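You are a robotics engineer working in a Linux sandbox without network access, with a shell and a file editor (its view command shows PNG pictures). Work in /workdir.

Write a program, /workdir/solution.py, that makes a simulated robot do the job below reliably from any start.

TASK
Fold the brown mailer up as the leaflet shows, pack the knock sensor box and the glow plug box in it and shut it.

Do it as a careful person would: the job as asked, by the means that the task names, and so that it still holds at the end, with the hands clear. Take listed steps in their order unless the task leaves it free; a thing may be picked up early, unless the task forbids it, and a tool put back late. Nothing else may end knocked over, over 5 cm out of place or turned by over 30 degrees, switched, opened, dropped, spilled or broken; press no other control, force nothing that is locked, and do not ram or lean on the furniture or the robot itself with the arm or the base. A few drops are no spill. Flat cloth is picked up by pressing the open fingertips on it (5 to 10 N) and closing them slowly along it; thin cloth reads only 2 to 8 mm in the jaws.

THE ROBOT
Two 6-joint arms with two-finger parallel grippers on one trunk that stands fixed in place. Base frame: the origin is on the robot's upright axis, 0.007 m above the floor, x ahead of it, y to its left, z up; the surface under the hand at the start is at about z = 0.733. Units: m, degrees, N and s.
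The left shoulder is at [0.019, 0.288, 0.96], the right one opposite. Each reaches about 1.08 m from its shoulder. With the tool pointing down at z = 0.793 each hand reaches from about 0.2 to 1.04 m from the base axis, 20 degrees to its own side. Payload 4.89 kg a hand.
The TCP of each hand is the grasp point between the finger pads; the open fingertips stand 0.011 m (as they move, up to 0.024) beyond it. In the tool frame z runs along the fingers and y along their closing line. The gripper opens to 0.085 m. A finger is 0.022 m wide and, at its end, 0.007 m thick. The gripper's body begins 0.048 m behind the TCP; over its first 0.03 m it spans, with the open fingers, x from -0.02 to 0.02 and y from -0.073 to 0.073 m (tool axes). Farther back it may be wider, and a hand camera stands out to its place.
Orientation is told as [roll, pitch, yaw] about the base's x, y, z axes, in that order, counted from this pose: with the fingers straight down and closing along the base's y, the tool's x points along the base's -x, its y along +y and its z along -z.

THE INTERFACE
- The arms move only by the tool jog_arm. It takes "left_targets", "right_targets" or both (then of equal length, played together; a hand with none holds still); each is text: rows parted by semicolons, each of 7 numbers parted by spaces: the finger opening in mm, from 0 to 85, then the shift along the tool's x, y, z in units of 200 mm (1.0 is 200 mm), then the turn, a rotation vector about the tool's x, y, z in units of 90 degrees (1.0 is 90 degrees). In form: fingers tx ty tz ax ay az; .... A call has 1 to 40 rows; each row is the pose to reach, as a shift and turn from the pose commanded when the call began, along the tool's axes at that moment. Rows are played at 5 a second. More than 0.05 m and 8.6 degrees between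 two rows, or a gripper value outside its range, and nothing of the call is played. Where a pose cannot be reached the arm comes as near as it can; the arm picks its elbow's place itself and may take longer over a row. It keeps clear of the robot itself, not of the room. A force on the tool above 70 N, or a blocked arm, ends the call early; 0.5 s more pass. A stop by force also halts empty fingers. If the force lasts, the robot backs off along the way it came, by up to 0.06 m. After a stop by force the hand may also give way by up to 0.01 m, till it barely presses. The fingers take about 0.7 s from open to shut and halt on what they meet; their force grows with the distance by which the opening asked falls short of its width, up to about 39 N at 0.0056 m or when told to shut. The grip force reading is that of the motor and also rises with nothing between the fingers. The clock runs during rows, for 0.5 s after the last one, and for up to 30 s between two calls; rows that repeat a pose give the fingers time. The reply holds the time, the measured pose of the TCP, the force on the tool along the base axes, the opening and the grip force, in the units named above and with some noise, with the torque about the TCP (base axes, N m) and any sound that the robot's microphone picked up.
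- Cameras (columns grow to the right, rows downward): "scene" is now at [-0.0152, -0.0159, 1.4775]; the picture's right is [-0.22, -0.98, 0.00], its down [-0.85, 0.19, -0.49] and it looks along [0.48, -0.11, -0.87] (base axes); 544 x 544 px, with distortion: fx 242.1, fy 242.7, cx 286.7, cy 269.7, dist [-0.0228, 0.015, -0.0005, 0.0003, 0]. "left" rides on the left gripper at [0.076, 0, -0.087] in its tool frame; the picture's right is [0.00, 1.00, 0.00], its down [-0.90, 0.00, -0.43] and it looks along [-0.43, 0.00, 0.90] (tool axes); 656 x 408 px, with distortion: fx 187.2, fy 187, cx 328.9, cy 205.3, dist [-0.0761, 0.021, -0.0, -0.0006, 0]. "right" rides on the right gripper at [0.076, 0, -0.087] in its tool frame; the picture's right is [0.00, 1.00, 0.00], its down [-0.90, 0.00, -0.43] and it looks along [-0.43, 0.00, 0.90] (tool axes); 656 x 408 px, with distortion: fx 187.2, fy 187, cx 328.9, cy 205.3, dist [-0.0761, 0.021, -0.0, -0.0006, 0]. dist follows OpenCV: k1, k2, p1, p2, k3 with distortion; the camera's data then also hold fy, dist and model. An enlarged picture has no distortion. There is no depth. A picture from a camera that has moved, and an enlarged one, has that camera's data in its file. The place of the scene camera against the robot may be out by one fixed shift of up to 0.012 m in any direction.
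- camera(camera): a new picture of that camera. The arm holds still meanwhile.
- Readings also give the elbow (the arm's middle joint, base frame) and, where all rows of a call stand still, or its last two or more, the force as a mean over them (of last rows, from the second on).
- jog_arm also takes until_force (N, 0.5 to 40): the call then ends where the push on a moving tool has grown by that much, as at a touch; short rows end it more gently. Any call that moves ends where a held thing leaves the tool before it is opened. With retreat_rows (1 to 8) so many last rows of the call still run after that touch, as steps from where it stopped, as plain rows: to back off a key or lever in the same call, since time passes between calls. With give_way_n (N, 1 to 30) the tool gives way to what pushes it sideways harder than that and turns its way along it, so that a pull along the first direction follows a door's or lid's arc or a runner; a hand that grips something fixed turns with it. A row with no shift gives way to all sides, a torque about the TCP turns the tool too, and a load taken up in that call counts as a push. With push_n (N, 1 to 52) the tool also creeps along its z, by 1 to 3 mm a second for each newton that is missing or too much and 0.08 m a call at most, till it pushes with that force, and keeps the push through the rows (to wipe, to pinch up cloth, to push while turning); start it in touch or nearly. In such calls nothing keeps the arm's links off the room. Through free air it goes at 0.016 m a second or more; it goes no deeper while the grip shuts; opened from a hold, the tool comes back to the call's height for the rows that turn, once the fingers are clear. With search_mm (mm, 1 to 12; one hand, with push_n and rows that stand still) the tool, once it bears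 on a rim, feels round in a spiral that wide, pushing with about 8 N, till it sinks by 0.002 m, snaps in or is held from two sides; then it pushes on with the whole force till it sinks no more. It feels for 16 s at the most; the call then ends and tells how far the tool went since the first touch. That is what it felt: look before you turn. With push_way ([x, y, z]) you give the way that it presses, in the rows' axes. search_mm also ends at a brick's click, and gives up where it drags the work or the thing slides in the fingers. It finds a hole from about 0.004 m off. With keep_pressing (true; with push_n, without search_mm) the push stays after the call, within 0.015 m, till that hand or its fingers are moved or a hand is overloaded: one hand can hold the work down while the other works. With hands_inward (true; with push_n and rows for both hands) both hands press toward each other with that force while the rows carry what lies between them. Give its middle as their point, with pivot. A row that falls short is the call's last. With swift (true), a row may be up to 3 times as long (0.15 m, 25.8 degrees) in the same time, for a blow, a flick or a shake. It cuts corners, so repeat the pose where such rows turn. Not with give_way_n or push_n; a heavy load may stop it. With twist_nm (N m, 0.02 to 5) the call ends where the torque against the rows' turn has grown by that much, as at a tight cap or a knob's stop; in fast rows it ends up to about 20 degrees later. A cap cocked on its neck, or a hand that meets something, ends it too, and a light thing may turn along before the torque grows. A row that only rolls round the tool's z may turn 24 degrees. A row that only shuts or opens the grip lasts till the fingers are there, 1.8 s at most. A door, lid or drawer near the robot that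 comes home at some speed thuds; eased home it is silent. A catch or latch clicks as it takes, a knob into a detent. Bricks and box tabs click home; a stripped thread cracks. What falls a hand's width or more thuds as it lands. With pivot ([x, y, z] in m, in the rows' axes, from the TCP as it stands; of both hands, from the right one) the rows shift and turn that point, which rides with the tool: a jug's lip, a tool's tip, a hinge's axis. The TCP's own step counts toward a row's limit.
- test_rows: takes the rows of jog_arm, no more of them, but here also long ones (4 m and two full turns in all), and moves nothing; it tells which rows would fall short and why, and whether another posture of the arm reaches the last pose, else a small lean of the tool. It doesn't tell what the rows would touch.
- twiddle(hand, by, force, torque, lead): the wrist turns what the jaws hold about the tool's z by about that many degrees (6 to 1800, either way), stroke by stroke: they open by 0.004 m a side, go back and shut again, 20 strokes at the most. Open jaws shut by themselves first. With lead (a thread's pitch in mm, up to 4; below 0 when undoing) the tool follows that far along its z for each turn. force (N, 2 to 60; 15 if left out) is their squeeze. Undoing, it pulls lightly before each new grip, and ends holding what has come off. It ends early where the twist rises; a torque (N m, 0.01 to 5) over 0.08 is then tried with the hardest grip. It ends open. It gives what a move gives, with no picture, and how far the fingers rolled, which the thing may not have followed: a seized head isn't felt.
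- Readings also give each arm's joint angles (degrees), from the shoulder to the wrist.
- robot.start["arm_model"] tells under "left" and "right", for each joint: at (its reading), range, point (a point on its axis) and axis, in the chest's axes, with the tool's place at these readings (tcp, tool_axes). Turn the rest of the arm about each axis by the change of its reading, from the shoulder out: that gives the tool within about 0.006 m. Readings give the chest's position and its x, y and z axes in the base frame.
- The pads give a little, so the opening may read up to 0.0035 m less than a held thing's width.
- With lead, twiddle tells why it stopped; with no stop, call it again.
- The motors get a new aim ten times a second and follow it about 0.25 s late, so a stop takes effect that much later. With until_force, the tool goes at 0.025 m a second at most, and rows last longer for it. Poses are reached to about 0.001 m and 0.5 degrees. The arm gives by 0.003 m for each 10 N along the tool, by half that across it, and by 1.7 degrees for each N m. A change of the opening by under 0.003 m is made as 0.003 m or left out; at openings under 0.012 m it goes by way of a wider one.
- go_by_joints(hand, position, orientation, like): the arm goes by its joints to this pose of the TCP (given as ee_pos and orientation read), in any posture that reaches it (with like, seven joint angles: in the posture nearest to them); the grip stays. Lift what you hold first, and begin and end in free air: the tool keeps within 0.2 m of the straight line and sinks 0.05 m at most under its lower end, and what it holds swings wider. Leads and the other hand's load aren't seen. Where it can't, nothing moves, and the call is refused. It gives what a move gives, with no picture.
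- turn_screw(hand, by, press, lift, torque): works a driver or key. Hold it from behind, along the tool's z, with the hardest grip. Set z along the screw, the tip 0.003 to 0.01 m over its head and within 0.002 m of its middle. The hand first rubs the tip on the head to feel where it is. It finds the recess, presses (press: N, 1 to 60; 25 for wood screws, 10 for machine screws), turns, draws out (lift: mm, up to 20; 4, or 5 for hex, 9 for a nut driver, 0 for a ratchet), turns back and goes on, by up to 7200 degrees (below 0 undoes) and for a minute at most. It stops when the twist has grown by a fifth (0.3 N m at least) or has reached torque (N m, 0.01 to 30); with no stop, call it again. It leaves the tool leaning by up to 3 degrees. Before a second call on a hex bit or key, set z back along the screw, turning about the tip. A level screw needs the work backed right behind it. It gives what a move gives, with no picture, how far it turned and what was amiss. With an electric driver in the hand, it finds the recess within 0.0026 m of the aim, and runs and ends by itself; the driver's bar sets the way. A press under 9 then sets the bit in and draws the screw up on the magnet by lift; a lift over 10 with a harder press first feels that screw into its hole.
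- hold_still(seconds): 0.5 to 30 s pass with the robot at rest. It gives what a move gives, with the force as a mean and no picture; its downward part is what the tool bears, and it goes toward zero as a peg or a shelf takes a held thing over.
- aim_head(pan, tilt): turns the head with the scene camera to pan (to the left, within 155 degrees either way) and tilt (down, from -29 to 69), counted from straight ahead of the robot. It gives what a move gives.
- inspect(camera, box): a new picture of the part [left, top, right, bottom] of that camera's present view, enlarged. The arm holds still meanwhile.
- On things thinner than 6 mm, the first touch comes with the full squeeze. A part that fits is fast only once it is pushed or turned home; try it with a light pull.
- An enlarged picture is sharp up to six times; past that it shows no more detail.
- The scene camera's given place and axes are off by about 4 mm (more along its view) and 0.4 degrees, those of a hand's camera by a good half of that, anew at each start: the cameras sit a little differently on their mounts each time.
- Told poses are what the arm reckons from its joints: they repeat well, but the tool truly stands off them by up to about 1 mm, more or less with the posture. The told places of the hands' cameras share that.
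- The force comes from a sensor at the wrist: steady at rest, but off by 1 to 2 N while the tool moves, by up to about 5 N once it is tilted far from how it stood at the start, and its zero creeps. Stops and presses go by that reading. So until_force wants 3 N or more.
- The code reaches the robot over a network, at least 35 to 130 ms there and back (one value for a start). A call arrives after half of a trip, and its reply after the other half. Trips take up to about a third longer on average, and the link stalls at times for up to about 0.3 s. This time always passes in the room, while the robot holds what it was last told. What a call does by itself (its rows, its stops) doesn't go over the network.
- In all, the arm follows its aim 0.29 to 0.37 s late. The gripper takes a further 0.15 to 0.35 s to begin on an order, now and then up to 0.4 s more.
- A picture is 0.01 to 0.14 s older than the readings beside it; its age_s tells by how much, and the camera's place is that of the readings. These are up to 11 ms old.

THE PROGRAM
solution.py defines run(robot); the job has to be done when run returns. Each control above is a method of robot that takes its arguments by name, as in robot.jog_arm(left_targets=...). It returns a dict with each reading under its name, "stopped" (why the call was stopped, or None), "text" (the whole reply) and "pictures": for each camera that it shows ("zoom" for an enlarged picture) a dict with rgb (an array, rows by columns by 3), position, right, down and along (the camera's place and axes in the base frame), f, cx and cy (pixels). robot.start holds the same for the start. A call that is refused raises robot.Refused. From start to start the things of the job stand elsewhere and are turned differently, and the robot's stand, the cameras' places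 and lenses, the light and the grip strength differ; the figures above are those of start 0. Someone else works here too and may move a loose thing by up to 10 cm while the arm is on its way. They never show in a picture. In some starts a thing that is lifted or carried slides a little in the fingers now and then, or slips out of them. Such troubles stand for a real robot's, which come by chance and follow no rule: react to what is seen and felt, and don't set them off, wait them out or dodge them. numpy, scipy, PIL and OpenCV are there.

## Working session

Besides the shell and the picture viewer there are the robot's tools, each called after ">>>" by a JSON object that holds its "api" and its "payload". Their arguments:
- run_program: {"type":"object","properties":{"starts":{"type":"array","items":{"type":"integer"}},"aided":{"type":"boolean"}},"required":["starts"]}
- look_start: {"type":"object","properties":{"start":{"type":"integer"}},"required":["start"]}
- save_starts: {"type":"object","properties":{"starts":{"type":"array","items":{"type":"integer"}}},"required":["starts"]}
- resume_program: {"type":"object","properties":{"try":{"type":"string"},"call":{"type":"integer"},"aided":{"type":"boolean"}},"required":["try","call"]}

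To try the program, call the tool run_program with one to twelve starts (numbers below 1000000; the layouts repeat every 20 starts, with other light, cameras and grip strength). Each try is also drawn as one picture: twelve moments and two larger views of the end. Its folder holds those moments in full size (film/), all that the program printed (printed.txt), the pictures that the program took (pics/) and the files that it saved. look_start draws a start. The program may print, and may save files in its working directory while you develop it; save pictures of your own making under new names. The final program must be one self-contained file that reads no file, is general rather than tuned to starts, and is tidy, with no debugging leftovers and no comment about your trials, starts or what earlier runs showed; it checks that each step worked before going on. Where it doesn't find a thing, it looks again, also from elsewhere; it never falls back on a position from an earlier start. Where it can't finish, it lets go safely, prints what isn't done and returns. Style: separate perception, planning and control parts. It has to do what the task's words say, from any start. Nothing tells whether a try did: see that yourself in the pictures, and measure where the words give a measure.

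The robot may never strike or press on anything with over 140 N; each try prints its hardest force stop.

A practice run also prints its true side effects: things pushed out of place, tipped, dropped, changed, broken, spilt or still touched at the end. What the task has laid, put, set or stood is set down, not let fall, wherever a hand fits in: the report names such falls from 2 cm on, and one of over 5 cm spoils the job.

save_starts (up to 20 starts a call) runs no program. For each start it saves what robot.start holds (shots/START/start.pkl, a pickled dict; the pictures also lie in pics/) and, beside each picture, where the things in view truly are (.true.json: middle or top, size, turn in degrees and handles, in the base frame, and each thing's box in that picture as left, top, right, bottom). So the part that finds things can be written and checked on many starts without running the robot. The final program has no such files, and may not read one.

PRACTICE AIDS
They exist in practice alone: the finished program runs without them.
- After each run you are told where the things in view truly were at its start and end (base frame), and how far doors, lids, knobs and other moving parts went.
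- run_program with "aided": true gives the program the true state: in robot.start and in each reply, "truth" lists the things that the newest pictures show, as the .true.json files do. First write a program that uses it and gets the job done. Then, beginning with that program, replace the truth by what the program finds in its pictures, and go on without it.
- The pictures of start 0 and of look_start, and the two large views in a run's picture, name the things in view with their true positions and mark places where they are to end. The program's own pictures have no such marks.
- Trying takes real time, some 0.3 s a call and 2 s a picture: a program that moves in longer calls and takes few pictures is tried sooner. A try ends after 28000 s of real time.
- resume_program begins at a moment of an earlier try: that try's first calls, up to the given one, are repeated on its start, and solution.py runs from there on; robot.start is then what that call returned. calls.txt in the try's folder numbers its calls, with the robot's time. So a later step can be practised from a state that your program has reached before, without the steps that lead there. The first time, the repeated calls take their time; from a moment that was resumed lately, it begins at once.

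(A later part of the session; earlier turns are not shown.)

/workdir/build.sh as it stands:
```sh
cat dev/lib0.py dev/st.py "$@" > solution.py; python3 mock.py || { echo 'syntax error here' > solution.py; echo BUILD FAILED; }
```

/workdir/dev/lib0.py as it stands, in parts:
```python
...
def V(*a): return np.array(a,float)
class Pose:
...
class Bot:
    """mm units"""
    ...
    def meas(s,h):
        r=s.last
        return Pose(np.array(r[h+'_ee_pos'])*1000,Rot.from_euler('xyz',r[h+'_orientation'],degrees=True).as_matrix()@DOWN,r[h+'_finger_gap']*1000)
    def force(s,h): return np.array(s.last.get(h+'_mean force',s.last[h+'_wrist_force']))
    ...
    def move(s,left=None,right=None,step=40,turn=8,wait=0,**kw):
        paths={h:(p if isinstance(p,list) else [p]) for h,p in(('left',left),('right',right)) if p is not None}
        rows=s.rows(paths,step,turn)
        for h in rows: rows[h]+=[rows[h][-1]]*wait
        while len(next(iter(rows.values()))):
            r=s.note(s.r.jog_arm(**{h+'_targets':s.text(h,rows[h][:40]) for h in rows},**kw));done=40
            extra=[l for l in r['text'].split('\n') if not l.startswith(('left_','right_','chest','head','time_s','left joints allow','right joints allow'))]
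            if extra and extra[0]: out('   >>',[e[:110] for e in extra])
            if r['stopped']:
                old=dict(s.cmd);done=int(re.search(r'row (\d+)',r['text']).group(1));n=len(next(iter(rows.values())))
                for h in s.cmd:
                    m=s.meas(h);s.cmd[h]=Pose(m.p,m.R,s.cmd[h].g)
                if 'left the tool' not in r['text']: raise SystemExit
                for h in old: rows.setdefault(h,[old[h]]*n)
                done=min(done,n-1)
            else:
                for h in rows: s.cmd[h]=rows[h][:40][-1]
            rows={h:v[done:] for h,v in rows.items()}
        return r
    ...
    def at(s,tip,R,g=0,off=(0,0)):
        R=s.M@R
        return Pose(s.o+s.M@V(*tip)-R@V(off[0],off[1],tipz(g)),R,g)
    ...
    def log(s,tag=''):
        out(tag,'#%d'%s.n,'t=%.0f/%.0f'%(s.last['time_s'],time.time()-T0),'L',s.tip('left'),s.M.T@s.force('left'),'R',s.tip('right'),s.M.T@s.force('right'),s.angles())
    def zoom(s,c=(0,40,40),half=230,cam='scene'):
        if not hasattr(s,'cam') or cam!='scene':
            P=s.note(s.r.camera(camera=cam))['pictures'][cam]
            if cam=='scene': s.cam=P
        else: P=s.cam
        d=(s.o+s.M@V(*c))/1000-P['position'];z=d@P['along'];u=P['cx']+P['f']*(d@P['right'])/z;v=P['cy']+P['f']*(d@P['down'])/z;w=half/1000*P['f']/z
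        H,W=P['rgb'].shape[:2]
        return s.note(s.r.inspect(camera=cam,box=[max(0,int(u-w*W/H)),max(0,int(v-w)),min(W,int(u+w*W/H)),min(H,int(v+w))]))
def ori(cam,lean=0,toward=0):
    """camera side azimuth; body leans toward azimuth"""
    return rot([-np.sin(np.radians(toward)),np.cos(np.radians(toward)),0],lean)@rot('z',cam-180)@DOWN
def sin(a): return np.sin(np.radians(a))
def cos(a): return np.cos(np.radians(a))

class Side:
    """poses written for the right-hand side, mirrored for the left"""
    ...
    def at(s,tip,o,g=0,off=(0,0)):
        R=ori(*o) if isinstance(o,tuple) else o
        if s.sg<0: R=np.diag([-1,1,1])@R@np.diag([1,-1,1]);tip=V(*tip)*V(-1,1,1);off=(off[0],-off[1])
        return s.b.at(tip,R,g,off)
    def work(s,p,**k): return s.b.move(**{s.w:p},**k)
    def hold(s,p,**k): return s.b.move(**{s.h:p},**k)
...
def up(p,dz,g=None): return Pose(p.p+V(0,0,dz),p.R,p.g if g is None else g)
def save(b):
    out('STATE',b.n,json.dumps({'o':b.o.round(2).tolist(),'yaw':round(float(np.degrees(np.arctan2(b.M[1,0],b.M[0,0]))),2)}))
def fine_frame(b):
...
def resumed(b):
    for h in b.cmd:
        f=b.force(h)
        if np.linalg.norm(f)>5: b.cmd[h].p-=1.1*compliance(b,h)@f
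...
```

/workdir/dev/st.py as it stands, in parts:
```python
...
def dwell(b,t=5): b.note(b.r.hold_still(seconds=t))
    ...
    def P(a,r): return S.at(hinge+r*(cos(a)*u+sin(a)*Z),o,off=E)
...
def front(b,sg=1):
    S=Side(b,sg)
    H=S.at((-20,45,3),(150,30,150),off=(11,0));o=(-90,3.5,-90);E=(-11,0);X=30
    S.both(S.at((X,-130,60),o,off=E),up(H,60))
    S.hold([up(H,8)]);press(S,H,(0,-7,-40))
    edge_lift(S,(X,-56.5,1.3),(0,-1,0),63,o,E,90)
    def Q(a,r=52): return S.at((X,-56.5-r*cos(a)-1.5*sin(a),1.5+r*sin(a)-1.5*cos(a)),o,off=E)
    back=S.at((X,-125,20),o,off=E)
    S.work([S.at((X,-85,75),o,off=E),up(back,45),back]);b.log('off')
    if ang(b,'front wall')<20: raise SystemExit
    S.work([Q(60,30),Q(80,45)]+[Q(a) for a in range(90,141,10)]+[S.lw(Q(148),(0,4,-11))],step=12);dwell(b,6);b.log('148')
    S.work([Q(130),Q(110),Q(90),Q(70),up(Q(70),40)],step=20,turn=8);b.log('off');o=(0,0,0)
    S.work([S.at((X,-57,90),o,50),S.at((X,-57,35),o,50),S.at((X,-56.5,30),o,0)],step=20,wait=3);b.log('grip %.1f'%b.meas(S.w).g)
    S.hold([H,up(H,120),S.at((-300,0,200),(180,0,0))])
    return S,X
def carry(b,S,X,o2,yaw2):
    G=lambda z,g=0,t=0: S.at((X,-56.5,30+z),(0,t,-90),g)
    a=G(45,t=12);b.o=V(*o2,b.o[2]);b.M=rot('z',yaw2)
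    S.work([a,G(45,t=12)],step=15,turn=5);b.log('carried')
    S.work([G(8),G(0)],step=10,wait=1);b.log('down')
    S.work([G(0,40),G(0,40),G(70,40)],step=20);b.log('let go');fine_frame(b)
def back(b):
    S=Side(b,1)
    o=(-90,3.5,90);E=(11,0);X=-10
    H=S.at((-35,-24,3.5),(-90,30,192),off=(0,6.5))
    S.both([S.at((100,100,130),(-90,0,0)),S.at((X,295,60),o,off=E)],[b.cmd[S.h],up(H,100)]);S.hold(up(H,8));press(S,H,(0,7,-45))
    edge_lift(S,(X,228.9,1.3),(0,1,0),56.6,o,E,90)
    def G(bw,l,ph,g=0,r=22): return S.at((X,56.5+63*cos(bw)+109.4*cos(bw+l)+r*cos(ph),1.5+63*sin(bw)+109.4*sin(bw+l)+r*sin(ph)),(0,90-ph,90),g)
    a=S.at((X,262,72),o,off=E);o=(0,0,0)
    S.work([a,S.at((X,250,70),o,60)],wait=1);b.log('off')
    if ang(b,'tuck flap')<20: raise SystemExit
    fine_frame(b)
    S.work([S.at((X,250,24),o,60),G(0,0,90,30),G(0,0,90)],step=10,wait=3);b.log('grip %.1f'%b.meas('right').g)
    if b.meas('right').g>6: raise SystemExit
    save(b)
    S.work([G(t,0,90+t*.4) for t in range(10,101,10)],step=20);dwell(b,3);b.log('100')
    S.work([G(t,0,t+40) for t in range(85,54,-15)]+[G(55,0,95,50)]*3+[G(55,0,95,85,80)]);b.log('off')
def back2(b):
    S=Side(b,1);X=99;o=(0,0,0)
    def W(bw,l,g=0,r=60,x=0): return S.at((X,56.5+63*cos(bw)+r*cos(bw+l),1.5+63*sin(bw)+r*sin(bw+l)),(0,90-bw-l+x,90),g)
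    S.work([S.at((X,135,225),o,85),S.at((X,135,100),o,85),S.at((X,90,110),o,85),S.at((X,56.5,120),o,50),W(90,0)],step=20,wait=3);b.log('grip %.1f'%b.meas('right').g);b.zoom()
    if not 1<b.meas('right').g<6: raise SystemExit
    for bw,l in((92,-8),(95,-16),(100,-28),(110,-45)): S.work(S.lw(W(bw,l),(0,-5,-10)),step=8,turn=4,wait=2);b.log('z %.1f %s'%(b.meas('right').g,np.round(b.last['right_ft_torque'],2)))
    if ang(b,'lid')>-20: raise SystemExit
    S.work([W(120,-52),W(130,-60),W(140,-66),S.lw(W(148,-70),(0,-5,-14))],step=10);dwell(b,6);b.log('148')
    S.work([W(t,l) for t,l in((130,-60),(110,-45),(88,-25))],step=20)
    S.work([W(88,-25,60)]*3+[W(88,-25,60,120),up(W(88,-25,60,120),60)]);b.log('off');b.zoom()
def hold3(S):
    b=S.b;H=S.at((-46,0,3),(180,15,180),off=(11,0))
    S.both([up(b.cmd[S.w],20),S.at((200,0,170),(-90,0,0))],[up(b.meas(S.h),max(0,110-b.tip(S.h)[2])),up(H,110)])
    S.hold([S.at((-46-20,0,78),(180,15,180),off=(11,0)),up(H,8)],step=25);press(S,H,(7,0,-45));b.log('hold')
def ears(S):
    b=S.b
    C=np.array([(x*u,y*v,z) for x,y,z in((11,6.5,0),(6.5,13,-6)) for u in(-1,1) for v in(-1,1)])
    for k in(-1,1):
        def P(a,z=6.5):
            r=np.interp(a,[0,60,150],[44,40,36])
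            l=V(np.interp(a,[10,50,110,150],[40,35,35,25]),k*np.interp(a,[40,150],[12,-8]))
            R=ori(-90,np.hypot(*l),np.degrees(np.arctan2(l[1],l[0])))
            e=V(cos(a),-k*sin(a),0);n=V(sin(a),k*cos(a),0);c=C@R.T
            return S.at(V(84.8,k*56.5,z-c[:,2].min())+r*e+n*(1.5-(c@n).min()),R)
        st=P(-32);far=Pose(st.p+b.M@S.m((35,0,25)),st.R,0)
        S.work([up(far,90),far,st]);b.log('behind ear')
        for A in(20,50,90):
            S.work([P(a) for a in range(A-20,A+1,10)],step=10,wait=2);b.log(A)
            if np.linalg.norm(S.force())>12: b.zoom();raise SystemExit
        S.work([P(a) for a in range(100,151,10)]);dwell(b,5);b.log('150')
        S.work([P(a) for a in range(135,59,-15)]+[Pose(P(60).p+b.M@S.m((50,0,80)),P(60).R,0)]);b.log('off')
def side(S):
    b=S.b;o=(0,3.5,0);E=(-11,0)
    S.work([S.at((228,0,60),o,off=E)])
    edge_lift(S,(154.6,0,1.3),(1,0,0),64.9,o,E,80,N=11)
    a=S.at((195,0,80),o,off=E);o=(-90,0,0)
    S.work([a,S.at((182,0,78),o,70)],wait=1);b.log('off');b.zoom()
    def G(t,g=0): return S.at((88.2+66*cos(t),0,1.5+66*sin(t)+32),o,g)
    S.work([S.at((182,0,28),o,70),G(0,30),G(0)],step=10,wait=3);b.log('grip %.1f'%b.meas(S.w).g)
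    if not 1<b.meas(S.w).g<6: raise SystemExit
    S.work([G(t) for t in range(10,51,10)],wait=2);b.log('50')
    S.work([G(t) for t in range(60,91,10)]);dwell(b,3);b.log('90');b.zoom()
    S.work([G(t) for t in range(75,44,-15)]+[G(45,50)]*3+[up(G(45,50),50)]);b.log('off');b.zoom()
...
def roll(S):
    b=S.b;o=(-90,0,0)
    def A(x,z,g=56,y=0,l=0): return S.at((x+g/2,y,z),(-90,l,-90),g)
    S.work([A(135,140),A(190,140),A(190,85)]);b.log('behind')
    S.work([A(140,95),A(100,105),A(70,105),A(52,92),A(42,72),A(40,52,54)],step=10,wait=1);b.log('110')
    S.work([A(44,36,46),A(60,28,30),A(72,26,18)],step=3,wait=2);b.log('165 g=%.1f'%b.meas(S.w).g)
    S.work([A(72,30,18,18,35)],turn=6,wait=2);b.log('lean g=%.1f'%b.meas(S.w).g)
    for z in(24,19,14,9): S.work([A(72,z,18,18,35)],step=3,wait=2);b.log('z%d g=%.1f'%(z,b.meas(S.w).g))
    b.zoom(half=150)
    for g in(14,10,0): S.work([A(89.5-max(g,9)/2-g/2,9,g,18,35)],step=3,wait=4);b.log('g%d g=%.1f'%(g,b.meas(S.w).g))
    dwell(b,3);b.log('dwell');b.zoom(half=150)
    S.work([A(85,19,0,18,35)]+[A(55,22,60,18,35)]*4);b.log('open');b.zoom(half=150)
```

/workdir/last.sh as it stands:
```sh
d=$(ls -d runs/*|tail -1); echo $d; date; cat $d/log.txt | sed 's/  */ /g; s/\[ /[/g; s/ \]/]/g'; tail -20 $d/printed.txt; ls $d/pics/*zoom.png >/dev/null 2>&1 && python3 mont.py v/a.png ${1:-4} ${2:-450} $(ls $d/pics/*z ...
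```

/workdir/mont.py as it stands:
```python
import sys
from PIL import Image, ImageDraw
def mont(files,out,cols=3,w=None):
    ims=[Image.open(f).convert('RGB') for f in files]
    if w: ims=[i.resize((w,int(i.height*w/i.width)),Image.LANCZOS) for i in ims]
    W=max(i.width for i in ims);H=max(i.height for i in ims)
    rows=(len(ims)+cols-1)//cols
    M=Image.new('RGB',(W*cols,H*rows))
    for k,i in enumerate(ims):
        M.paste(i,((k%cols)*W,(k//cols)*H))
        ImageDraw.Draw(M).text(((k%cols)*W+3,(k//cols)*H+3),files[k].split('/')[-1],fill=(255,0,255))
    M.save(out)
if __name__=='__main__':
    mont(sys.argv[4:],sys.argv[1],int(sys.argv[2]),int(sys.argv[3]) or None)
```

>>> {"api": "resume_program", "payload": {"try": "022_start9", "call": 72, "aided": true}}

```text
start 9: the program ran to its end; ended at 214 s after 22 calls; force stops 0; side effects: return box is still touched; return box right roll is still touched; return box right inner is still touched; picture: runs/027_start9/film.png
truly, at the start (base frame, m): brown mailer middle [0.519, 0.032, 0.732], turned -81.0 degrees; knock sensor box middle [0.517, -0.268, 0.739], turned 13.0 degrees; brown mailer inside top [0.523, 0.033, 0.733], turned -81.0 degrees; glow plug box middle [0.469, 0.327, 0.741], turned 121.0 degrees; brown mailer right inner wall middle [0.547, -0.155, 0.732], turned to 0.0 degrees (shut 90.0, open 0.0); brown mailer right wall top middle [0.542, -0.121, 0.732], turned to 0.0 degrees (shut 90.0, open 0.0); brown mailer left lid wing middle [0.676, 0.158, 0.732], turned to 0.0 degrees (shut 90.0, open 0.0); brown mailer right back ear middle [0.621, -0.064, 0.732], turned to 0.0 degrees (shut 90.0, open 0.0); brown mailer right outer wall middle [0.537,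 -0.087, 0.732], turned to -0.0 degrees (shut 90.0, open 0.0); brown mailer left back ear middle [0.588, 0.154, 0.732], turned to 0.0 degrees (shut 90.0, open 0.0); brown mailer right lid wing middle [0.707, -0.041, 0.732], turned to 0.0 degrees (shut 90.0, open 0.0); brown mailer right front ear middle [0.45, -0.09, 0.732], turned to -0.0 degrees (shut 90.0, open 0.0); brown mailer left inner wall middle [0.49, 0.219, 0.732], turned to 0.0 degrees (shut 90.0, open 0.0); brown mailer left wall top middle [0.495, 0.185, 0.732], turned to 0.0 degrees (shut 90.0, open 0.0); leaflet middle [0.922, 0.088, 0.863], turned -89.0 degrees; brown mailer lid middle [0.691, 0.058, 0.732], turned to -0.0 degrees (shut 90.0, open 0.0)
truly, at the end (base frame, m): brown mailer middle [0.461, 0.022, 0.732], turned -82.0 degrees; knock sensor box middle [0.517, -0.268, 0.739], turned 13.0 degrees; brown mailer inside top [0.465, 0.023, 0.733], turned -82.0 degrees; glow plug box middle [0.469, 0.327, 0.741], turned 121.0 degrees; brown mailer right outer wall middle [0.474, -0.066, 0.764], turned to 88.2 degrees (shut 90.0, open 0.0); brown mailer right inner wall middle [0.471, -0.047, 0.772], turned to 97.7 degrees (shut 90.0, open 0.0); brown mailer right wall top middle [0.473, -0.064, 0.797], turned to 54.5 degrees (shut 90.0, open 0.0); brown mailer right front ear middle [0.438, -0.067, 0.765], turned to 89.2 degrees (shut 90.0, open 0.0); brown mailer right back ear middle [0.508, -0.057, 0.765], turned to 89.2 degrees (shut 90.0, open 0.0); brown mailer front wall middle [0.401, 0.013, 0.763], turned to 82.2 degrees (shut 90.0, open 0.0); brown mailer back wall middle [0.521, 0.031, 0.763], turned to 82.1 degrees (shut 90.0, open 0.0); brown mailer left outer wall middle [0.444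, 0.141, 0.732], turned to 0.1 degrees (shut 90.0, open 0.0); brown mailer left front ear middle [0.38, 0.121, 0.761], turned to -12.4 degrees (shut 90.0, open 0.0); brown mailer left back ear middle [0.513, 0.139, 0.761], turned to -17.8 degrees (shut 90.0, open 0.0); brown mailer left wall top middle [0.439, 0.175, 0.732], turned to -0.0 degrees (shut 90.0, open 0.0); brown mailer right lid wing middle [0.581, -0.062, 0.83], turned to -0.9 degrees (shut 90.0, open 0.0)
truly, parts that move: brown mailer right inner wall turns from 90 (shut) to 0 (open) degrees: 0 at the start, 0 to 124.6 on the way, 97.7 at the end; brown mailer right wall top turns from 90 (shut) to 0 (open) degrees: 0 at the start, 0 to 66.6 on the way, 54.5 at the end; brown mailer left lid wing turns from 90 (shut) to 0 (open) degrees: 0 at the start, 0 to 0 on the way, 0 at the end; brown mailer right back ear turns from 90 (shut) to 0 (open) degrees: 0 at the start, 0 to 90.2 on the way, 89.2 at the end; brown mailer right outer wall turns from 90 (shut) to 0 (open) degrees: -0 at the start, -0 to 90.4 on the way, 88.2 at the end; brown mailer left back ear turns from 90 (shut) to 0 (open) degrees: 0 at the start, -17.8 to 0 on the way, -17.8 at the end; brown mailer right lid wing turns from 90 (shut) to 0 (open) degrees: 0 at the start, -0.9 to 0 on the way, -0.9 at the end; brown mailer right front ear turns from 90 (shut) to 0 (open) degrees: -0 at the start, -0 to 90.3 on the way, 89.2 at the end
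```

```bash
cd /workdir && sh last.sh 3 450
```

```text
runs/027_start9
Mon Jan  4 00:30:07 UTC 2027
STATE 0 {"o": [455.8, 22.4, 730.0], "yaw": -84.44}
behind #1 L(-35.0 0.0 5.3)F(-7 -0 45) R(218.7 0.7 85.1) bw=77 fw=82 lbe=-18 lfe=-12 l=-42 rbe=81 rfe=85 riw=28 row=47 rwt=1 yaw=-84
110 #2 R(67.3 0.4 52.7)F(-0 1 2) rbe=90 rfe=90 riw=100 row=90 rwt=12
 >> ['stopped in row 10 (right hand): the held thing left the tool; the commanded pose is now the measured one']
165 g=23.2 #4 L(-35.5 0.3 5.1)F(-8 2 50) R(77.8 1.4 30.3)F(-8 4 10) riw=123 rwt=34
lean g=21.3 #5 L(-34.5 1.5 5.0)F(-6 6 48) R(79.9 11.0 34.0)F(4 -17 13) bw=78 riw=122 rwt=39 y=4 yaw=-82
z24 g=20.1 #6 R(80.5 14.7 29.9)F(6 -10 17) rwt=42
z19 g=19.4 #7 R(80.6 16.8 23.9)F(8 -2 14) bw=79 riw=123 rwt=44
 >> ['stopped in row 4 (right hand): the held thing left the tool; the commanded pose is now the measured one']
 >> ['stopped in row 1 (right hand): the held thing left the tool; the commanded pose is now the measured one']
z14 g=17.9 #10 L(-34.7 1.5 5.1)F(-6 3 52) R(81.9 17.8 17.2)F(6 -0 7) bw=80 rwt=48
z9 g=18.2 #11 R(82.0 17.3 16.4)F(8 -2 20) riw=121 rwt=50
 >> ['stopped in row 5 (right hand): the held thing left the tool; the commanded pose is now the measured one']
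g14 g=14.8 #15 L(-34.6 1.7 5.2)F(-5 6 51) R(83.4 18.1 15.4)F(7 2 21) riw=119 rwt=56
 >> ['stopped in row 5 (right hand): the held thing left the tool; the commanded pose is now the measured one']
g10 g=11.8 #17 R(84.5 18.9 14.6)F(2 5 19) bw=82 riw=112 rwt=66
g0 g=9.9 #18 R(85.3 18.7 14.6)F(6 5 21) riw=114
dwell #19 riw=113
open #21 R(85.1 17.1 22.0)F(1 -1 2) riw=98 row=88 rwt=54
STATE 22 {"o": [455.8, 22.4, 730.0], "yaw": -84.44}
```

View /workdir/v/a.png

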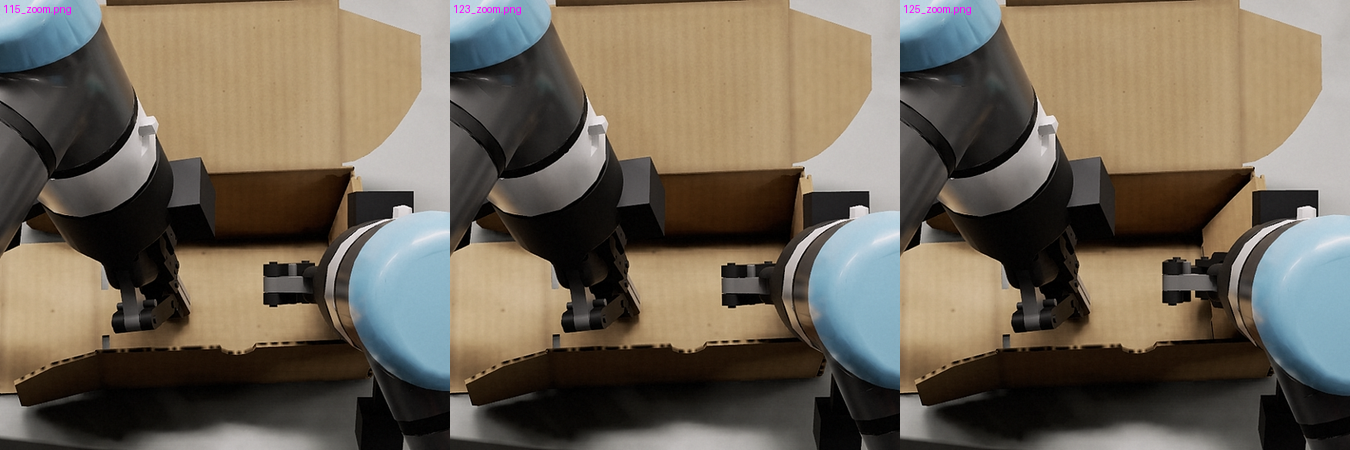

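```bash
cd /workdir; for r in 019 021 022; do echo == $r; cat runs/${r}_start9/log.txt | sed 's/L([^)]*)\(F([^)]*)\)\?//' | cut -c1-150; done
```

```text
== 019
STATE 0 {"o": [518.6, 32.06, 730.0], "yaw": -81.3}
edge #6  R(29.8 -130.3 0.7)F(-1 -9 3) yaw=-81
lifted #7 R(30.1 -67.3 63.6)F(0 -3 8) fw=90
off #8 R(29.6 -136.6 19.2) fw=43
148 #10 R(29.7 -24.5 30.0)F(0 -6 9) fw=147 lfe=-28 rfe=-28
off #11 R(29.8 -87.1 89.8) fw=86 lfe=-12 rfe=-12
grip 2.7 #12 R(30.0 -56.6 30.0) fw=90
carried #14  R(30.0 -56.4 75.1) fw=70 y=6 z=38 yaw=-86 tilt=8
down #15 R(29.8 -56.5 30.2) fw=90 y=-0 z=-0 tilt=0
let go #16 R(30.0 -56.6 100.6) fw=86
STATE 16 {"o": [454.2, 22.0, 730.0], "yaw": -86.0}
edge #22  R(-10.5 296.8 0.7)F(0 14 2)
lifted #23 R(-10.5 238.5 53.0)F(-1 3 1) l=1 tf=92
off #24 R(-10.1 249.4 70.8) l=-0 tf=45
grip 2.7 #25 R(-10.2 229.2 24.9)F(2 2 2) tf=90
STATE 25 {"o": [454.29, 22.0, 730.0], "yaw": -86.08}
85 #27 R(-9.9 61.9 194.2)F(0 2 2) bw=80 l=8 tf=28
30 #28 R(-9.7 217.2 108.3)F(-1 4 4) bw=31 l=-1 tf=31
buckle #29 R(-9.6 215.6 110.1)F(-2 21 12) tf=32
buckle #30 R(-9.8 178.5 115.6)F(0 5 4) bw=85 l=-68 tf=44
130 #31 R(-9.8 77.0 167.0)F(2 2 5) bw=130 l=-70 tf=13
148 #34  R(-9.7 36.4 164.7)F(2 18 24) bw=147 lbe=-28 llw=-13 l=-73 tf=6
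148 #35 R(-9.5 35.9 163.5)F(2 17 21) lbe=-33 l=-74
rest #37  R(-9.5 153.6 157.1)F(3 -0 2) bw=88 lbe=-15 llw=-1 l=-46
   >> 102.0 ['right hand out of reach, approached as far as the arm can: row 5 (row 5: joint 3 at its end (1 is at the shoulder); short by 0.016 m and
off #38 R(-10.0 174.5 182.1) bw=80 tf=20
STATE 39 {"o": [454.29, 22.0, 730.0], "yaw": -86.08}
== 021
edge #6  R(-10.8 296.9 0.8)F(0 12 3) fw=86 lfe=-12 rfe=-12 yaw=-86
lifted #7 R(-10.0 239.2 51.8)F(-1 3 2) l=1 tf=92
off #8 R(-10.1 250.2 69.8) l=-0 tf=45
grip 2.7 #9 R(-10.1 229.2 23.1)F(-1 2 1) tf=90
STATE 9 {"o": [454.29, 21.75, 730.0], "yaw": -86.04}
100 #11 R(-9.8 12.8 187.7)F(4 1 1) bw=95 l=7 tf=28
off #12 R(-10.8 148.9 221.9) bw=47 l=1 tf=40
grip 2.7 #13 R(98.8 56.9 124.3)F(-0 2 0) bw=89 tf=19
z 2.7 [-0.2 -0.3 -0. ] #16 R(98.5 60.7 124.3)F(-0 2 11) bw=91 l=-5
z 2.7 [-0.3 -0.4  0. ] #17 R(98.9 62.9 123.3)F(-0 4 12) bw=93 l=-13
z 2.7 [-0.3 -0.4  0.1] #18 R(98.7 64.6 121.2)F(-1 3 13) bw=98 l=-25
z 2.7 [-0.2  0.   0.2] #19 R(98.7 59.5 114.6)F(-0 1 12) bw=111 l=-46
148 #21 R(98.8 15.0 92.1)F(1 3 15) bw=149 lbe=-38 llw=-8 l=-71 rbe=-38
off #23 R(98.9 113.1 230.8) bw=81 lbe=-18 llw=-1 l=-33 rbe=-18 tf=27
STATE 24 {"o": [454.29, 21.75, 730.0], "yaw": -86.04}
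hold #27  R(199.2 0.4 169.7)
behind ear #28 R(114.5 -91.2 9.5)
20 #29 R(129.3 -54.1 9.6)F(1 -1 -0) rfe=20
50 #30 R(121.2 -33.2 9.8)F(1 -1 -1) fw=87 rfe=49
90 #31  R(103.4 -18.6 13.7)F(25 -12 20) fw=92 rfe=83 x=-2 y=2 yaw=-85
== 022
behind ear #1  R(114.1 -92.8 12.5)F(1 0 -0) bw=81 fw=86 lbe=-18 lfe=-12 llw=-1 l=-33 rbe=-18 rfe=-12 yaw=-86
20 #2 R(129.4 -54.2 13.1)F(2 -1 -1) rfe=19
50 #3 R(120.3 -33.4 12.6)F(2 -1 -1) fw=88 rfe=48
90 #4 R(93.7 -18.1 11.4)F(2 -0 -0) rfe=86
150 #6 R(60.7 -26.9 11.1) fw=82 rfe=146
off #7 R(164.8 -27.6 91.6) rfe=85
behind ear #8  R(117.2 92.8 14.0)F(12 2 1) bw=90 l=-42 rlw=-9 x=-1 y=2 yaw=-84
20 #9 R(129.4 54.0 13.2)F(1 1 -0) bw=86 rbe=25 rlw=-1
50 #10 R(120.0 32.6 12.9)F(1 1 0) rbe=52
90 #11 R(93.1 17.1 11.7)F(2 0 0) rbe=87
150 #13 R(59.9 26.5 11.4)F(2 -0 0) bw=78 rbe=140
off #14 R(164.7 27.1 92.0) rbe=81
STATE 16 {"o": [454.3, 21.75, 730.0], "yaw": -86.0}
edge #19 R(229.4 -0.6 0.8)F(6 1 3)
lifted #20 R(174.5 -1.0 61.3) riw=32
off #21 R(182.2 0.3 77.8)
grip 3.0 #23 R(156.8 -0.5 32.7)F(8 -0 1) riw=79 row=1 rwt=11
50 #24 R(131.8 -1.3 84.3)F(3 -1 2) riw=38 row=50 rwt=2
90 #26 R(88.4 -2.2 100.0)F(2 -5 4) bw=77 rbe=90 rfe=90 riw=4 row=90 rwt=-4
off #28 R(134.8 -0.4 130.0) rbe=81 rfe=85 riw=28 row=47 rwt=1
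STATE 29 {"o": [454.3, 21.75, 730.0], "yaw": -86.0}
```

```bash
cd /workdir && python3 - <<'E'
s=open('dev/st.py').read()
def rep(a,b):
    global s
    assert s.count(a)==1,(a,s.count(a))
    s=s.replace(a,b)
rep("[Q(a) for a in range(90,141,10)]+[S.lw(Q(148),(0,4,-11))],step=12);dwell(b,6);b.log('148')","[Q(a) for a in range(90,141,10)]+[S.lw(Q(150),(0,4,-11)),S.lw(Q(166),(0,3,-18))],step=12);dwell(b,6);b.log('166')")
rep("S.work([Q(130),Q(110)","S.work([Q(150),Q(130),Q(110)")
rep("H=S.at((-35,-24,3.5),(-90,30,192),off=(0,6.5))","H=S.at((-35,-14,3.5),(-90,30,192),off=(0,6.5))")
rep("    S.work([W(120,-52),W(130,-60),W(140,-66),S.lw(W(148,-70),(0,-5,-14))],step=10);dwell(b,6);b.log('148')\n    S.work([W(t,l) for t,l in((130,-60),(110,-45),(88,-25))],step=20)\n    S.work([W(88,-25,60)]*3+[W(88,-25,60,120),up(W(88,-25,60,120),60)])",
"""    m=b.meas(S.h);m.g=0;S.hold([up(m,5),Pose(m.p+b.M@V(-70,-8,130),m.R,0),S.at((-260,0,160),(180,15,180))]);b.log('holder off')
    S.work([S.lw(W(t,l),(0,0,-F)) for t,l,F in((120,-52,11),(130,-58,11),(140,-64,11),(150,-69,14),(160,-74,18),(170,-80,22))],step=10);dwell(b,6);b.log('170')
    S.work([W(t,l) for t,l in((150,-68),(130,-56),(110,-44),(95,-35))],step=20)
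    S.work([W(95,-35,60)]*3+[W(95,-35,60,120),up(W(95,-35,60,120),60)])""")
rep("S.hold([S.at((-46-20,0,78)","fine_frame(b);H=S.at((-46,0,3),(180,15,180),off=(11,0));S.hold([S.at((-46-20,0,78)")
rep("np.interp(a,[10,50,110,150],[40,35,35,25])","np.interp(a,[0,50,110,150],[52,35,35,25])")
rep("st=P(-32)","st=P(-42)")
rep("""        for A in(20,50,90):
            S.work([P(a) for a in range(A-20,A+1,10)],step=10,wait=2);b.log(A)""","""        for A in(30,90):
            S.work([P(a) for a in range(A-50,A+1,10)],step=10,wait=2);b.log(A)""")
rep("S.work([A(44,36,46),A(60,28,30),A(72,26,18)],step=3,wait=2);b.log('165 g=%.1f'%b.meas(S.w).g)","S.work([A(44,36,46),A(60,28,30),A(72,26,18)],step=3,wait=2);b.log('165 g=%.1f'%b.meas(S.w).g);save(b)")
open('dev/st.py','w').write(s)
E
cat dev/e6.py; cat > dev/e8.py <<'E'
def run(robot):
    b=Bot(robot);fine_frame(b);save(b)
    S,X=front(b);carry(b,S,X,(454.2,22),-86);save(b);back(b);back2(b);save(b)
    S=Side(b,1);hold3(S);ears(S);save(b);side(S);save(b);roll(S);save(b)
E
sh build.sh dev/e8.py
```

```text
def run(robot):
    b=Bot(robot);fine_frame(b);save(b)
    S,X=front(b);carry(b,S,X,(b.o+b.M@V(0,-65,0))[:2],-86);save(b)
    back(b);save(b)
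```

```bash
cd /workdir && cat mock.py; head -c 200 solution.py
```

```text
import pickle,json,sys,os,numpy as np,runpy
from scipy.spatial.transform import Rotation as Rot
D=np.diag([-1.,1,-1])
class Mock:
    class Refused(Exception): pass
    def __init__(s,n=9):
        s.start=pickle.load(open(f'/workdir/shots/{n}/start.pkl','rb'));s.st=dict(s.start)
        t=json.load(open(f'/workdir/shots/{n}/pics/000_scene.true.json'));t=t if isinstance(t,list) else t['things']
        have={x['name'] for x in t};m=[x for x in t if x['name']=='brown mailer'][0]
        for k in['front wall','back wall','lid','tuck flap']+[a+' '+b for a in('left','right') for b in('front ear','back ear','outer wall','wall top','inner wall','lid wing')]:
            if 'brown mailer '+k not in have: t.append({'name':'brown mailer '+k,'centre':m['centre'],'pivot':m['centre'],'now':0})
        for x in t:
            if 'now' in x: x['now']=80
        s.start['truth']=s.st['truth']=t
    def jog_arm(s,**k):
        for h in('left','right'):
            if h+'_targets' in k:
                r=np.array([x.split() for x in k[h+'_targets'].split(';')],float);assert np.isfinite(r).all() and len(r)<=40 and r[:,0].min()>=0 and r[:,0].max()<=85
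                R=Rot.from_euler('xyz',s.st[h+'_orientation'],degrees=True).as_matrix()@D
                s.st[h+'_ee_pos']=np.array(s.st[h+'_ee_pos'])+R@r[-1,1:4]*.2
                s.st[h+'_orientation']=Rot.from_matrix(R@Rot.from_rotvec(r[-1,4:]*np.pi/2).as_matrix()@D).as_euler('xyz',degrees=True);s.st[h+'_finger_gap']=max(2.7,r[-1,0])/1000
        s.st['time_s']+=len(r)*.2+.6
        return dict(s.st,text='')
    def __getattr__(s,n): return lambda **k: dict(s.st,text='')
if __name__=='__main__':
    os.makedirs('/tmp/mock',exist_ok=True);os.chdir('/tmp/mock');m=Mock();runpy.run_path('/workdir/solution.py')['run'](m);print('mock ok',round(m.st['time_s']))
import time,json,re
import numpy as np
import cv2
from scipy.spatial.transform import Rotation as Rot, Slerp
np.set_printoptions(precision=1,suppress=True,linewidth=200)
T0=time.time()
def out(*a):
  
```

```bash
cd /workdir && sed -i "s/x\['now'\]=80/x['now']=-40 if x['name'].endswith(' lid') else 80/" mock.py && sh build.sh dev/e8.py
```

```text
mock ok 172
```

>>> {"api": "run_program", "payload": {"starts": [9], "aided": true}}

```text
start 9: the program ran to its end; ended at 176 s after 63 calls; force stops 0; side effects: return box is still touched; picture: runs/028_start9/film.png
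truly, at the start (base frame, m): brown mailer middle [0.519, 0.032, 0.732], turned -81.0 degrees; knock sensor box middle [0.517, -0.268, 0.739], turned 13.0 degrees; brown mailer inside top [0.523, 0.033, 0.733], turned -81.0 degrees; glow plug box middle [0.469, 0.327, 0.741], turned 121.0 degrees; brown mailer right inner wall middle [0.547, -0.155, 0.732], turned to 0.0 degrees (shut 90.0, open 0.0); brown mailer right wall top middle [0.542, -0.121, 0.732], turned to 0.0 degrees (shut 90.0, open 0.0); brown mailer left lid wing middle [0.676, 0.158, 0.732], turned to 0.0 degrees (shut 90.0, open 0.0); brown mailer right back ear middle [0.621, -0.064, 0.732], turned to 0.0 degrees (shut 90.0, open 0.0); brown mailer right outer wall middle [0.537, -0.087, 0.732], turned to -0.0 degrees (shut 90.0, open 0.0); brown mailer left back ear middle [0.588, 0.154, 0.732], turned to 0.0 degrees (shut 90.0, open 0.0); brown mailer right lid wing middle [0.707, -0.041, 0.732], turned to 0.0 degrees (shut 90.0, open 0.0); brown mailer right front ear middle [0.45, -0.09, 0.732], turned to -0.0 degrees (shut 90.0, open 0.0); brown mailer left inner wall middle [0.49, 0.219, 0.732], turned to 0.0 degrees (shut 90.0, open 0.0); brown mailer left wall top middle [0.495, 0.185, 0.732], turned to 0.0 degrees (shut 90.0, open 0.0); leaflet middle [0.922, 0.088, 0.863], turned -89.0 degrees; brown mailer lid middle [0.691, 0.058, 0.732], turned to -0.0 degrees (shut 90.0, open 0.0)
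truly, at the end (base frame, m): brown mailer middle [0.458, 0.023, 0.732], turned -89.0 degrees; knock sensor box middle [0.517, -0.268, 0.739], turned 13.0 degrees; brown mailer inside top [0.462, 0.023, 0.733], turned -89.0 degrees; glow plug box middle [0.469, 0.327, 0.741], turned 121.0 degrees; brown mailer back wall middle [0.515, 0.025, 0.764], turned to 90.5 degrees (shut 90.0, open 0.0); brown mailer front wall middle [0.402, 0.022, 0.763], turned to 90.1 degrees (shut 90.0, open 0.0); brown mailer left outer wall middle [0.455, 0.143, 0.732], turned to 0.0 degrees (shut 90.0, open 0.0); brown mailer left back ear middle [0.529, 0.129, 0.762], turned to -42.1 degrees (shut 90.0, open 0.0); brown mailer left front ear middle [0.382, 0.124, 0.762], turned to -44.3 degrees (shut 90.0, open 0.0); brown mailer left wall top middle [0.454, 0.178, 0.732], turned to 0.4 degrees (shut 90.0, open 0.0); brown mailer lid middle [0.546, 0.025, 0.84], turned to -35.2 degrees (shut 90.0, open 0.0); brown mailer right lid wing middle [0.549, -0.075, 0.84], turned to -1.2 degrees (shut 90.0, open 0.0); brown mailer left lid wing middle [0.543, 0.126, 0.84], turned to 0.0 degrees (shut 90.0, open 0.0); brown mailer left inner wall middle [0.453, 0.212, 0.732], turned to 0.2 degrees (shut 90.0, open 0.0); brown mailer right inner wall middle [0.463, -0.166, 0.733], turned to -0.0 degrees (shut 90.0, open 0.0); brown mailer right wall top middle [0.462, -0.132, 0.732], turned to 0.0 degrees (shut 90.0, open 0.0)
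truly, parts that move: brown mailer right inner wall turns from 90 (shut) to 0 (open) degrees: 0 at the start, 0 to 0 on the way, -0 at the end; brown mailer right wall top turns from 90 (shut) to 0 (open) degrees: 0 at the start, 0 to 0 on the way, 0 at the end; brown mailer left lid wing turns from 90 (shut) to 0 (open) degrees: 0 at the start, 0 to 0 on the way, 0 at the end; brown mailer right back ear turns from 90 (shut) to 0 (open) degrees: 0 at the start, -78.6 to 0 on the way, -42 at the end; brown mailer right outer wall turns from 90 (shut) to 0 (open) degrees: -0 at the start, -0 to 1.4 on the way, 0.5 at the end; brown mailer left back ear turns from 90 (shut) to 0 (open) degrees: 0 at the start, -42.1 to 0 on the way, -42.1 at the end; brown mailer right lid wing turns from 90 (shut) to 0 (open) degrees: 0 at the start, -1.5 to 0.3 on the way, -1.2 at the end; brown mailer right front ear turns from 90 (shut) to 0 (open) degrees: -0 at the start, -78.9 to -0 on the way, -44.3 at the end
```

```bash
cd /workdir && sh last.sh 3 450
```

```text
runs/028_start9
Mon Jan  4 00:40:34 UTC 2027
STATE 0 {"o": [518.6, 32.06, 730.0], "yaw": -81.3}
edge #6 L(-11.6 39.0 7.9)F(0 8 39) R(29.8 -130.3 0.7)F(-1 -9 3) yaw=-81
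lifted #7 R(30.1 -67.4 63.6)F(0 -3 8) fw=90
off #8 R(29.8 -136.7 19.1) fw=43
166 #10 R(29.5 -18.4 17.9)F(1 -10 23) fw=162 lfe=-79 rfe=-79
off #11 R(29.7 -87.1 89.1) fw=95 lfe=-44 rfe=-44
grip 2.7 #12 R(30.3 -56.5 30.1) fw=90
carried #14 L(-304.6 40.5 199.8) R(29.6 -56.4 74.7) fw=70 y=6 z=38 yaw=-86 tilt=8
down #15 R(30.0 -56.6 30.4) fw=90 y=-0 z=-0 tilt=0
let go #16 R(30.2 -56.7 100.5)
STATE 16 {"o": [454.0, 22.0, 730.0], "yaw": -86.0}
edge #22 L(-28.7 -14.5 4.0)F(2 -7 44) R(-10.7 297.0 0.7)F(0 13 1)
lifted #23 R(-10.2 239.2 53.1)F(-1 3 1) tf=92
off #24 R(-10.5 249.6 70.9) tf=45
grip 2.7 #25 R(-10.4 229.0 24.5)F(0 3 1) tf=90
STATE 25 {"o": [454.04, 21.75, 730.0], "yaw": -86.06}
100 #27 R(-10.5 12.4 189.0)F(0 1 0) bw=95 l=7 tf=28
off #28 R(-10.4 149.0 222.7) bw=47 l=1 tf=40
grip 2.7 #29 L(-29.0 -14.4 4.0)F(-1 -4 44) R(98.6 57.2 124.4)F(1 1 -0) bw=89
z 2.7 [0. -0.3 -0.1] #32 R(98.8 60.8 124.0)F(1 3 9) bw=90 l=-5
z 2.7 [-0.1 -0.5 -0.] #33 R(98.8 63.1 123.6)F(1 4 12) bw=93 l=-12
z 2.7 [-0.1 -0.3 0.] #34 R(98.5 64.9 121.1)F(0 4 12) bw=98 l=-25
z 2.7 [0. -0. 0.1] #35 R(98.9 59.3 114.5)F(1 1 12) bw=111 l=-46
holder off #36 L(-260.2 0.2 160.3) l=-47 y=1
170 #38 R(98.5 -4.1 71.5)F(2 -0 29) bw=163 l=-72 rbe=-79 rlw=-1 row=1 x=-1 z=2 yaw=-87 tilt=1
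off #40 R(99.0 111.2 228.8) bw=91 lbe=-42 l=-35 rbe=-42 y=4 z=-0 yaw=-88 tilt=0
STATE 41 {"o": [454.04, 21.75, 730.0], "yaw": -86.06}
hold #44 L(-35.7 0.1 5.2)F(-7 -2 44) R(201.8 3.2 170.5) y=-1
 >> ["right hand out of reach, approached as far as the arm can: row 8 (row 8: the arm would meet the robot's body; "]
behind ear #45 R(142.0 -98.1 111.6)F(2 -0 -0)
30 #46 R(162.2 -46.5 109.3)F(1 0 -0)
90 #47 R(128.2 -18.1 107.4)F(1 0 -0)
150 #49 R(95.4 -27.1 107.4) yaw=-89
off #50 R(199.4 -27.7 188.0)
behind ear #51 R(141.8 97.1 110.8)F(1 -0 -0)
30 #52 R(162.4 46.2 109.8)F(1 0 -0) x=1
90 #53 R(128.3 17.9 107.7)F(1 0 -0)
150 #55 R(94.7 27.0 107.6)F(1 -0 -0)
off #56 R(198.7 26.9 188.2)
STATE 56 {"o": [458.52, 23.71, 730.0], "yaw": -88.47}
edge #59 R(262.0 -0.6 192.0)
lifted #60 R(241.2 -0.9 253.6)
off #61 R(216.7 -0.6 175.0)
grip 0.0 #63 R(189.1 0.3 129.8)
```

View /workdir/v/a.png

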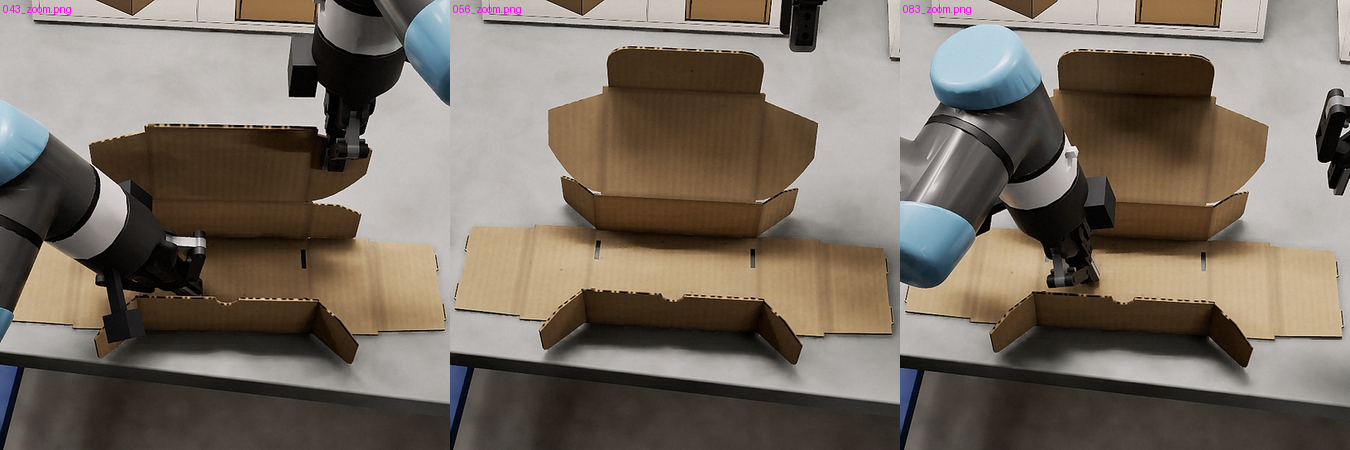

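```bash
cd /workdir; python3 - <<'E'
s=open('dev/st.py').read()
i=s.index('def ears(S)');j=s.index('def side(S)')
s=s[:i]+'''def ears(S):
    b=S.b
    C=np.array([(x*u,y*v,z) for x,y,z in((11,6.5,0),(6.5,13,-6)) for u in(-1,1) for v in(-1,1)])
    for k in(-1,1):
        def P(a,z=6.5):
            r=np.interp(a,[0,60,150],[44,40,36])
            l=V(np.interp(a,[-40,0,50,110,150],[44 if k>0 else 35,40 if k>0 else 35,35,35,25]),np.interp(a,[40,150],[12 if k>0 else 0,-8*k]))
            R=ori(-90,np.hypot(*l),np.degrees(np.arctan2(l[1],l[0])))
            e=V(cos(a),-k*sin(a),0);n=V(sin(a),k*cos(a),0);c=C@R.T
            p=r*e
            if a<0: p=V(min(r,52.5*cos(a)),-k*52.5*sin(a),0);n=V(0,k,0)
            return S.at(V(84.8,k*56.5,z-c[:,2].min())+p+n*(1.5-(c@n).min()),R)
        st=P(-58);st.p+=b.M@V(0,4*k,0);far=Pose(st.p+b.M@S.m((40,0,20)),st.R,0)
        S.work([up(far,90),far,st]);b.log('behind ear')
        for A in(0,50,100):
            S.work([P(a) for a in range(A-50,A+1,10)],step=10,wait=2);b.log(A)
            if np.linalg.norm(S.force())>12: b.zoom();raise SystemExit
        S.work([P(a) for a in range(110,151,10)]);dwell(b,5);b.log('150')
        S.work([P(a) for a in range(135,59,-15)]+[Pose(P(60).p+b.M@S.m((50,0,80)),P(60).R,0)]);b.log('off')
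'''+s[j:]
open('dev/st.py','w').write(s)
s=open('dev/lib0.py').read()
s=s.replace("            if r['stopped']:\n","            if 'out of reach' in r['text']: raise SystemExit\n            if r['stopped']:\n")
open('dev/lib0.py','w').write(s)
E
cat > dev/e7.py <<'E'
def run(robot):
    b=Bot(robot);resumed(b);fine_frame(b);save(b)
    S=Side(b,1);ears(S);save(b);side(S);save(b);roll(S);save(b)
E
sh build.sh dev/e7.py
```

```text
mock ok 74
```

>>> {"api": "resume_program", "payload": {"try": "028_start9", "call": 44, "aided": true}}

```text
start 9: the program ran to its end; ended at 144 s after 11 calls; force stops 0; side effects: return box is still touched; return box right back ear is still touched; picture: runs/029_start9/film.png
truly, at the start (base frame, m): brown mailer middle [0.519, 0.032, 0.732], turned -81.0 degrees; knock sensor box middle [0.517, -0.268, 0.739], turned 13.0 degrees; brown mailer inside top [0.523, 0.033, 0.733], turned -81.0 degrees; glow plug box middle [0.469, 0.327, 0.741], turned 121.0 degrees; brown mailer right inner wall middle [0.547, -0.155, 0.732], turned to 0.0 degrees (shut 90.0, open 0.0); brown mailer right wall top middle [0.542, -0.121, 0.732], turned to 0.0 degrees (shut 90.0, open 0.0); brown mailer left lid wing middle [0.676, 0.158, 0.732], turned to 0.0 degrees (shut 90.0, open 0.0); brown mailer right back ear middle [0.621, -0.064, 0.732], turned to 0.0 degrees (shut 90.0, open 0.0); brown mailer right outer wall middle [0.537, -0.087, 0.732], turned to -0.0 degrees (shut 90.0, open 0.0); brown mailer left back ear middle [0.588, 0.154, 0.732], turned to 0.0 degrees (shut 90.0, open 0.0); brown mailer right lid wing middle [0.707, -0.041, 0.732], turned to 0.0 degrees (shut 90.0, open 0.0); brown mailer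 right front ear middle [0.45, -0.09, 0.732], turned to -0.0 degrees (shut 90.0, open 0.0); brown mailer left inner wall middle [0.49, 0.219, 0.732], turned to 0.0 degrees (shut 90.0, open 0.0); brown mailer left wall top middle [0.495, 0.185, 0.732], turned to 0.0 degrees (shut 90.0, open 0.0); leaflet middle [0.922, 0.088, 0.863], turned -89.0 degrees; brown mailer lid middle [0.691, 0.058, 0.732], turned to -0.0 degrees (shut 90.0, open 0.0)
truly, at the end (base frame, m): brown mailer middle [0.458, 0.024, 0.732], turned -88.0 degrees; knock sensor box middle [0.517, -0.268, 0.739], turned 13.0 degrees; brown mailer inside top [0.462, 0.024, 0.733], turned -88.0 degrees; glow plug box middle [0.469, 0.327, 0.741], turned 121.0 degrees; brown mailer right back ear middle [0.519, -0.084, 0.762], turned to -9.8 degrees (shut 90.0, open 0.0); brown mailer back wall middle [0.512, 0.025, 0.763], turned to 95.7 degrees (shut 90.0, open 0.0); brown mailer front wall middle [0.401, 0.022, 0.763], turned to 88.4 degrees (shut 90.0, open 0.0); brown mailer right wall top middle [0.463, -0.131, 0.732], turned to 0.0 degrees (shut 90.0, open 0.0); brown mailer left outer wall middle [0.455, 0.144, 0.732], turned to 0.0 degrees (shut 90.0, open 0.0); brown mailer right outer wall middle [0.462, -0.096, 0.732], turned to 0.5 degrees (shut 90.0, open 0.0); brown mailer right inner wall middle [0.463, -0.165, 0.733], turned to -0.0 degrees (shut 90.0, open 0.0); brown mailer left back ear middle [0.526, 0.129, 0.764], turned to -42.1 degrees (shut 90.0, open 0.0); brown mailer right lid wing middle [0.539, -0.075, 0.843], turned to -1.2 degrees (shut 90.0, open 0.0); brown mailer left front ear middle [0.381, 0.124, 0.762], turned to -44.3 degrees (shut 90.0, open 0.0); brown mailer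 left wall top middle [0.454, 0.178, 0.732], turned to 0.4 degrees (shut 90.0, open 0.0); brown mailer lid middle [0.536, 0.026, 0.842], turned to -35.2 degrees (shut 90.0, open 0.0)
truly, parts that move: brown mailer right inner wall turns from 90 (shut) to 0 (open) degrees: 0 at the start, 0 to 0 on the way, -0 at the end; brown mailer right wall top turns from 90 (shut) to 0 (open) degrees: 0 at the start, 0 to 0 on the way, 0 at the end; brown mailer left lid wing turns from 90 (shut) to 0 (open) degrees: 0 at the start, 0 to 0 on the way, 0 at the end; brown mailer right back ear turns from 90 (shut) to 0 (open) degrees: 0 at the start, -78.6 to 0 on the way, -9.8 at the end; brown mailer right outer wall turns from 90 (shut) to 0 (open) degrees: -0 at the start, -0 to 1.4 on the way, 0.5 at the end; brown mailer left back ear turns from 90 (shut) to 0 (open) degrees: 0 at the start, -42.1 to 0 on the way, -42.1 at the end; brown mailer right lid wing turns from 90 (shut) to 0 (open) degrees: 0 at the start, -1.5 to 0.3 on the way, -1.2 at the end; brown mailer right front ear turns from 90 (shut) to 0 (open) degrees: -0 at the start, -78.9 to 145.6 on the way, 84.6 at the end
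```

```bash
cd /workdir && sh last.sh 3 450
```

```text
runs/029_start9
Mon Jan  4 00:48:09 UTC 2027
STATE 0 {"o": [458.52, 23.71, 730.0], "yaw": -88.35}
behind ear #1 L(-35.3 0.3 5.3)F(-7 -2 46) R(112.5 -117.3 9.8) bw=90 fw=90 lbe=-42 lfe=-44 l=-35 rbe=-42 rfe=-44 rlw=-1 yaw=-88
0 #2 R(129.2 -68.2 9.4)F(1 -1 -0) rfe=2
50 #3 R(121.3 -32.8 9.6)F(1 -1 -0) rfe=49
100 #4 R(88.1 -16.7 10.4)F(2 -0 -1) rfe=95
150 #6 R(61.2 -25.4 9.9)F(1 1 -0) rfe=145 yaw=-89
off #7 R(164.9 -27.4 89.7) fw=88 rfe=85
behind ear #8 R(112.4 118.4 12.2)
0 #9 R(137.2 72.7 12.7)F(23 4 -1) bw=96 rbe=-10 yaw=-88
```

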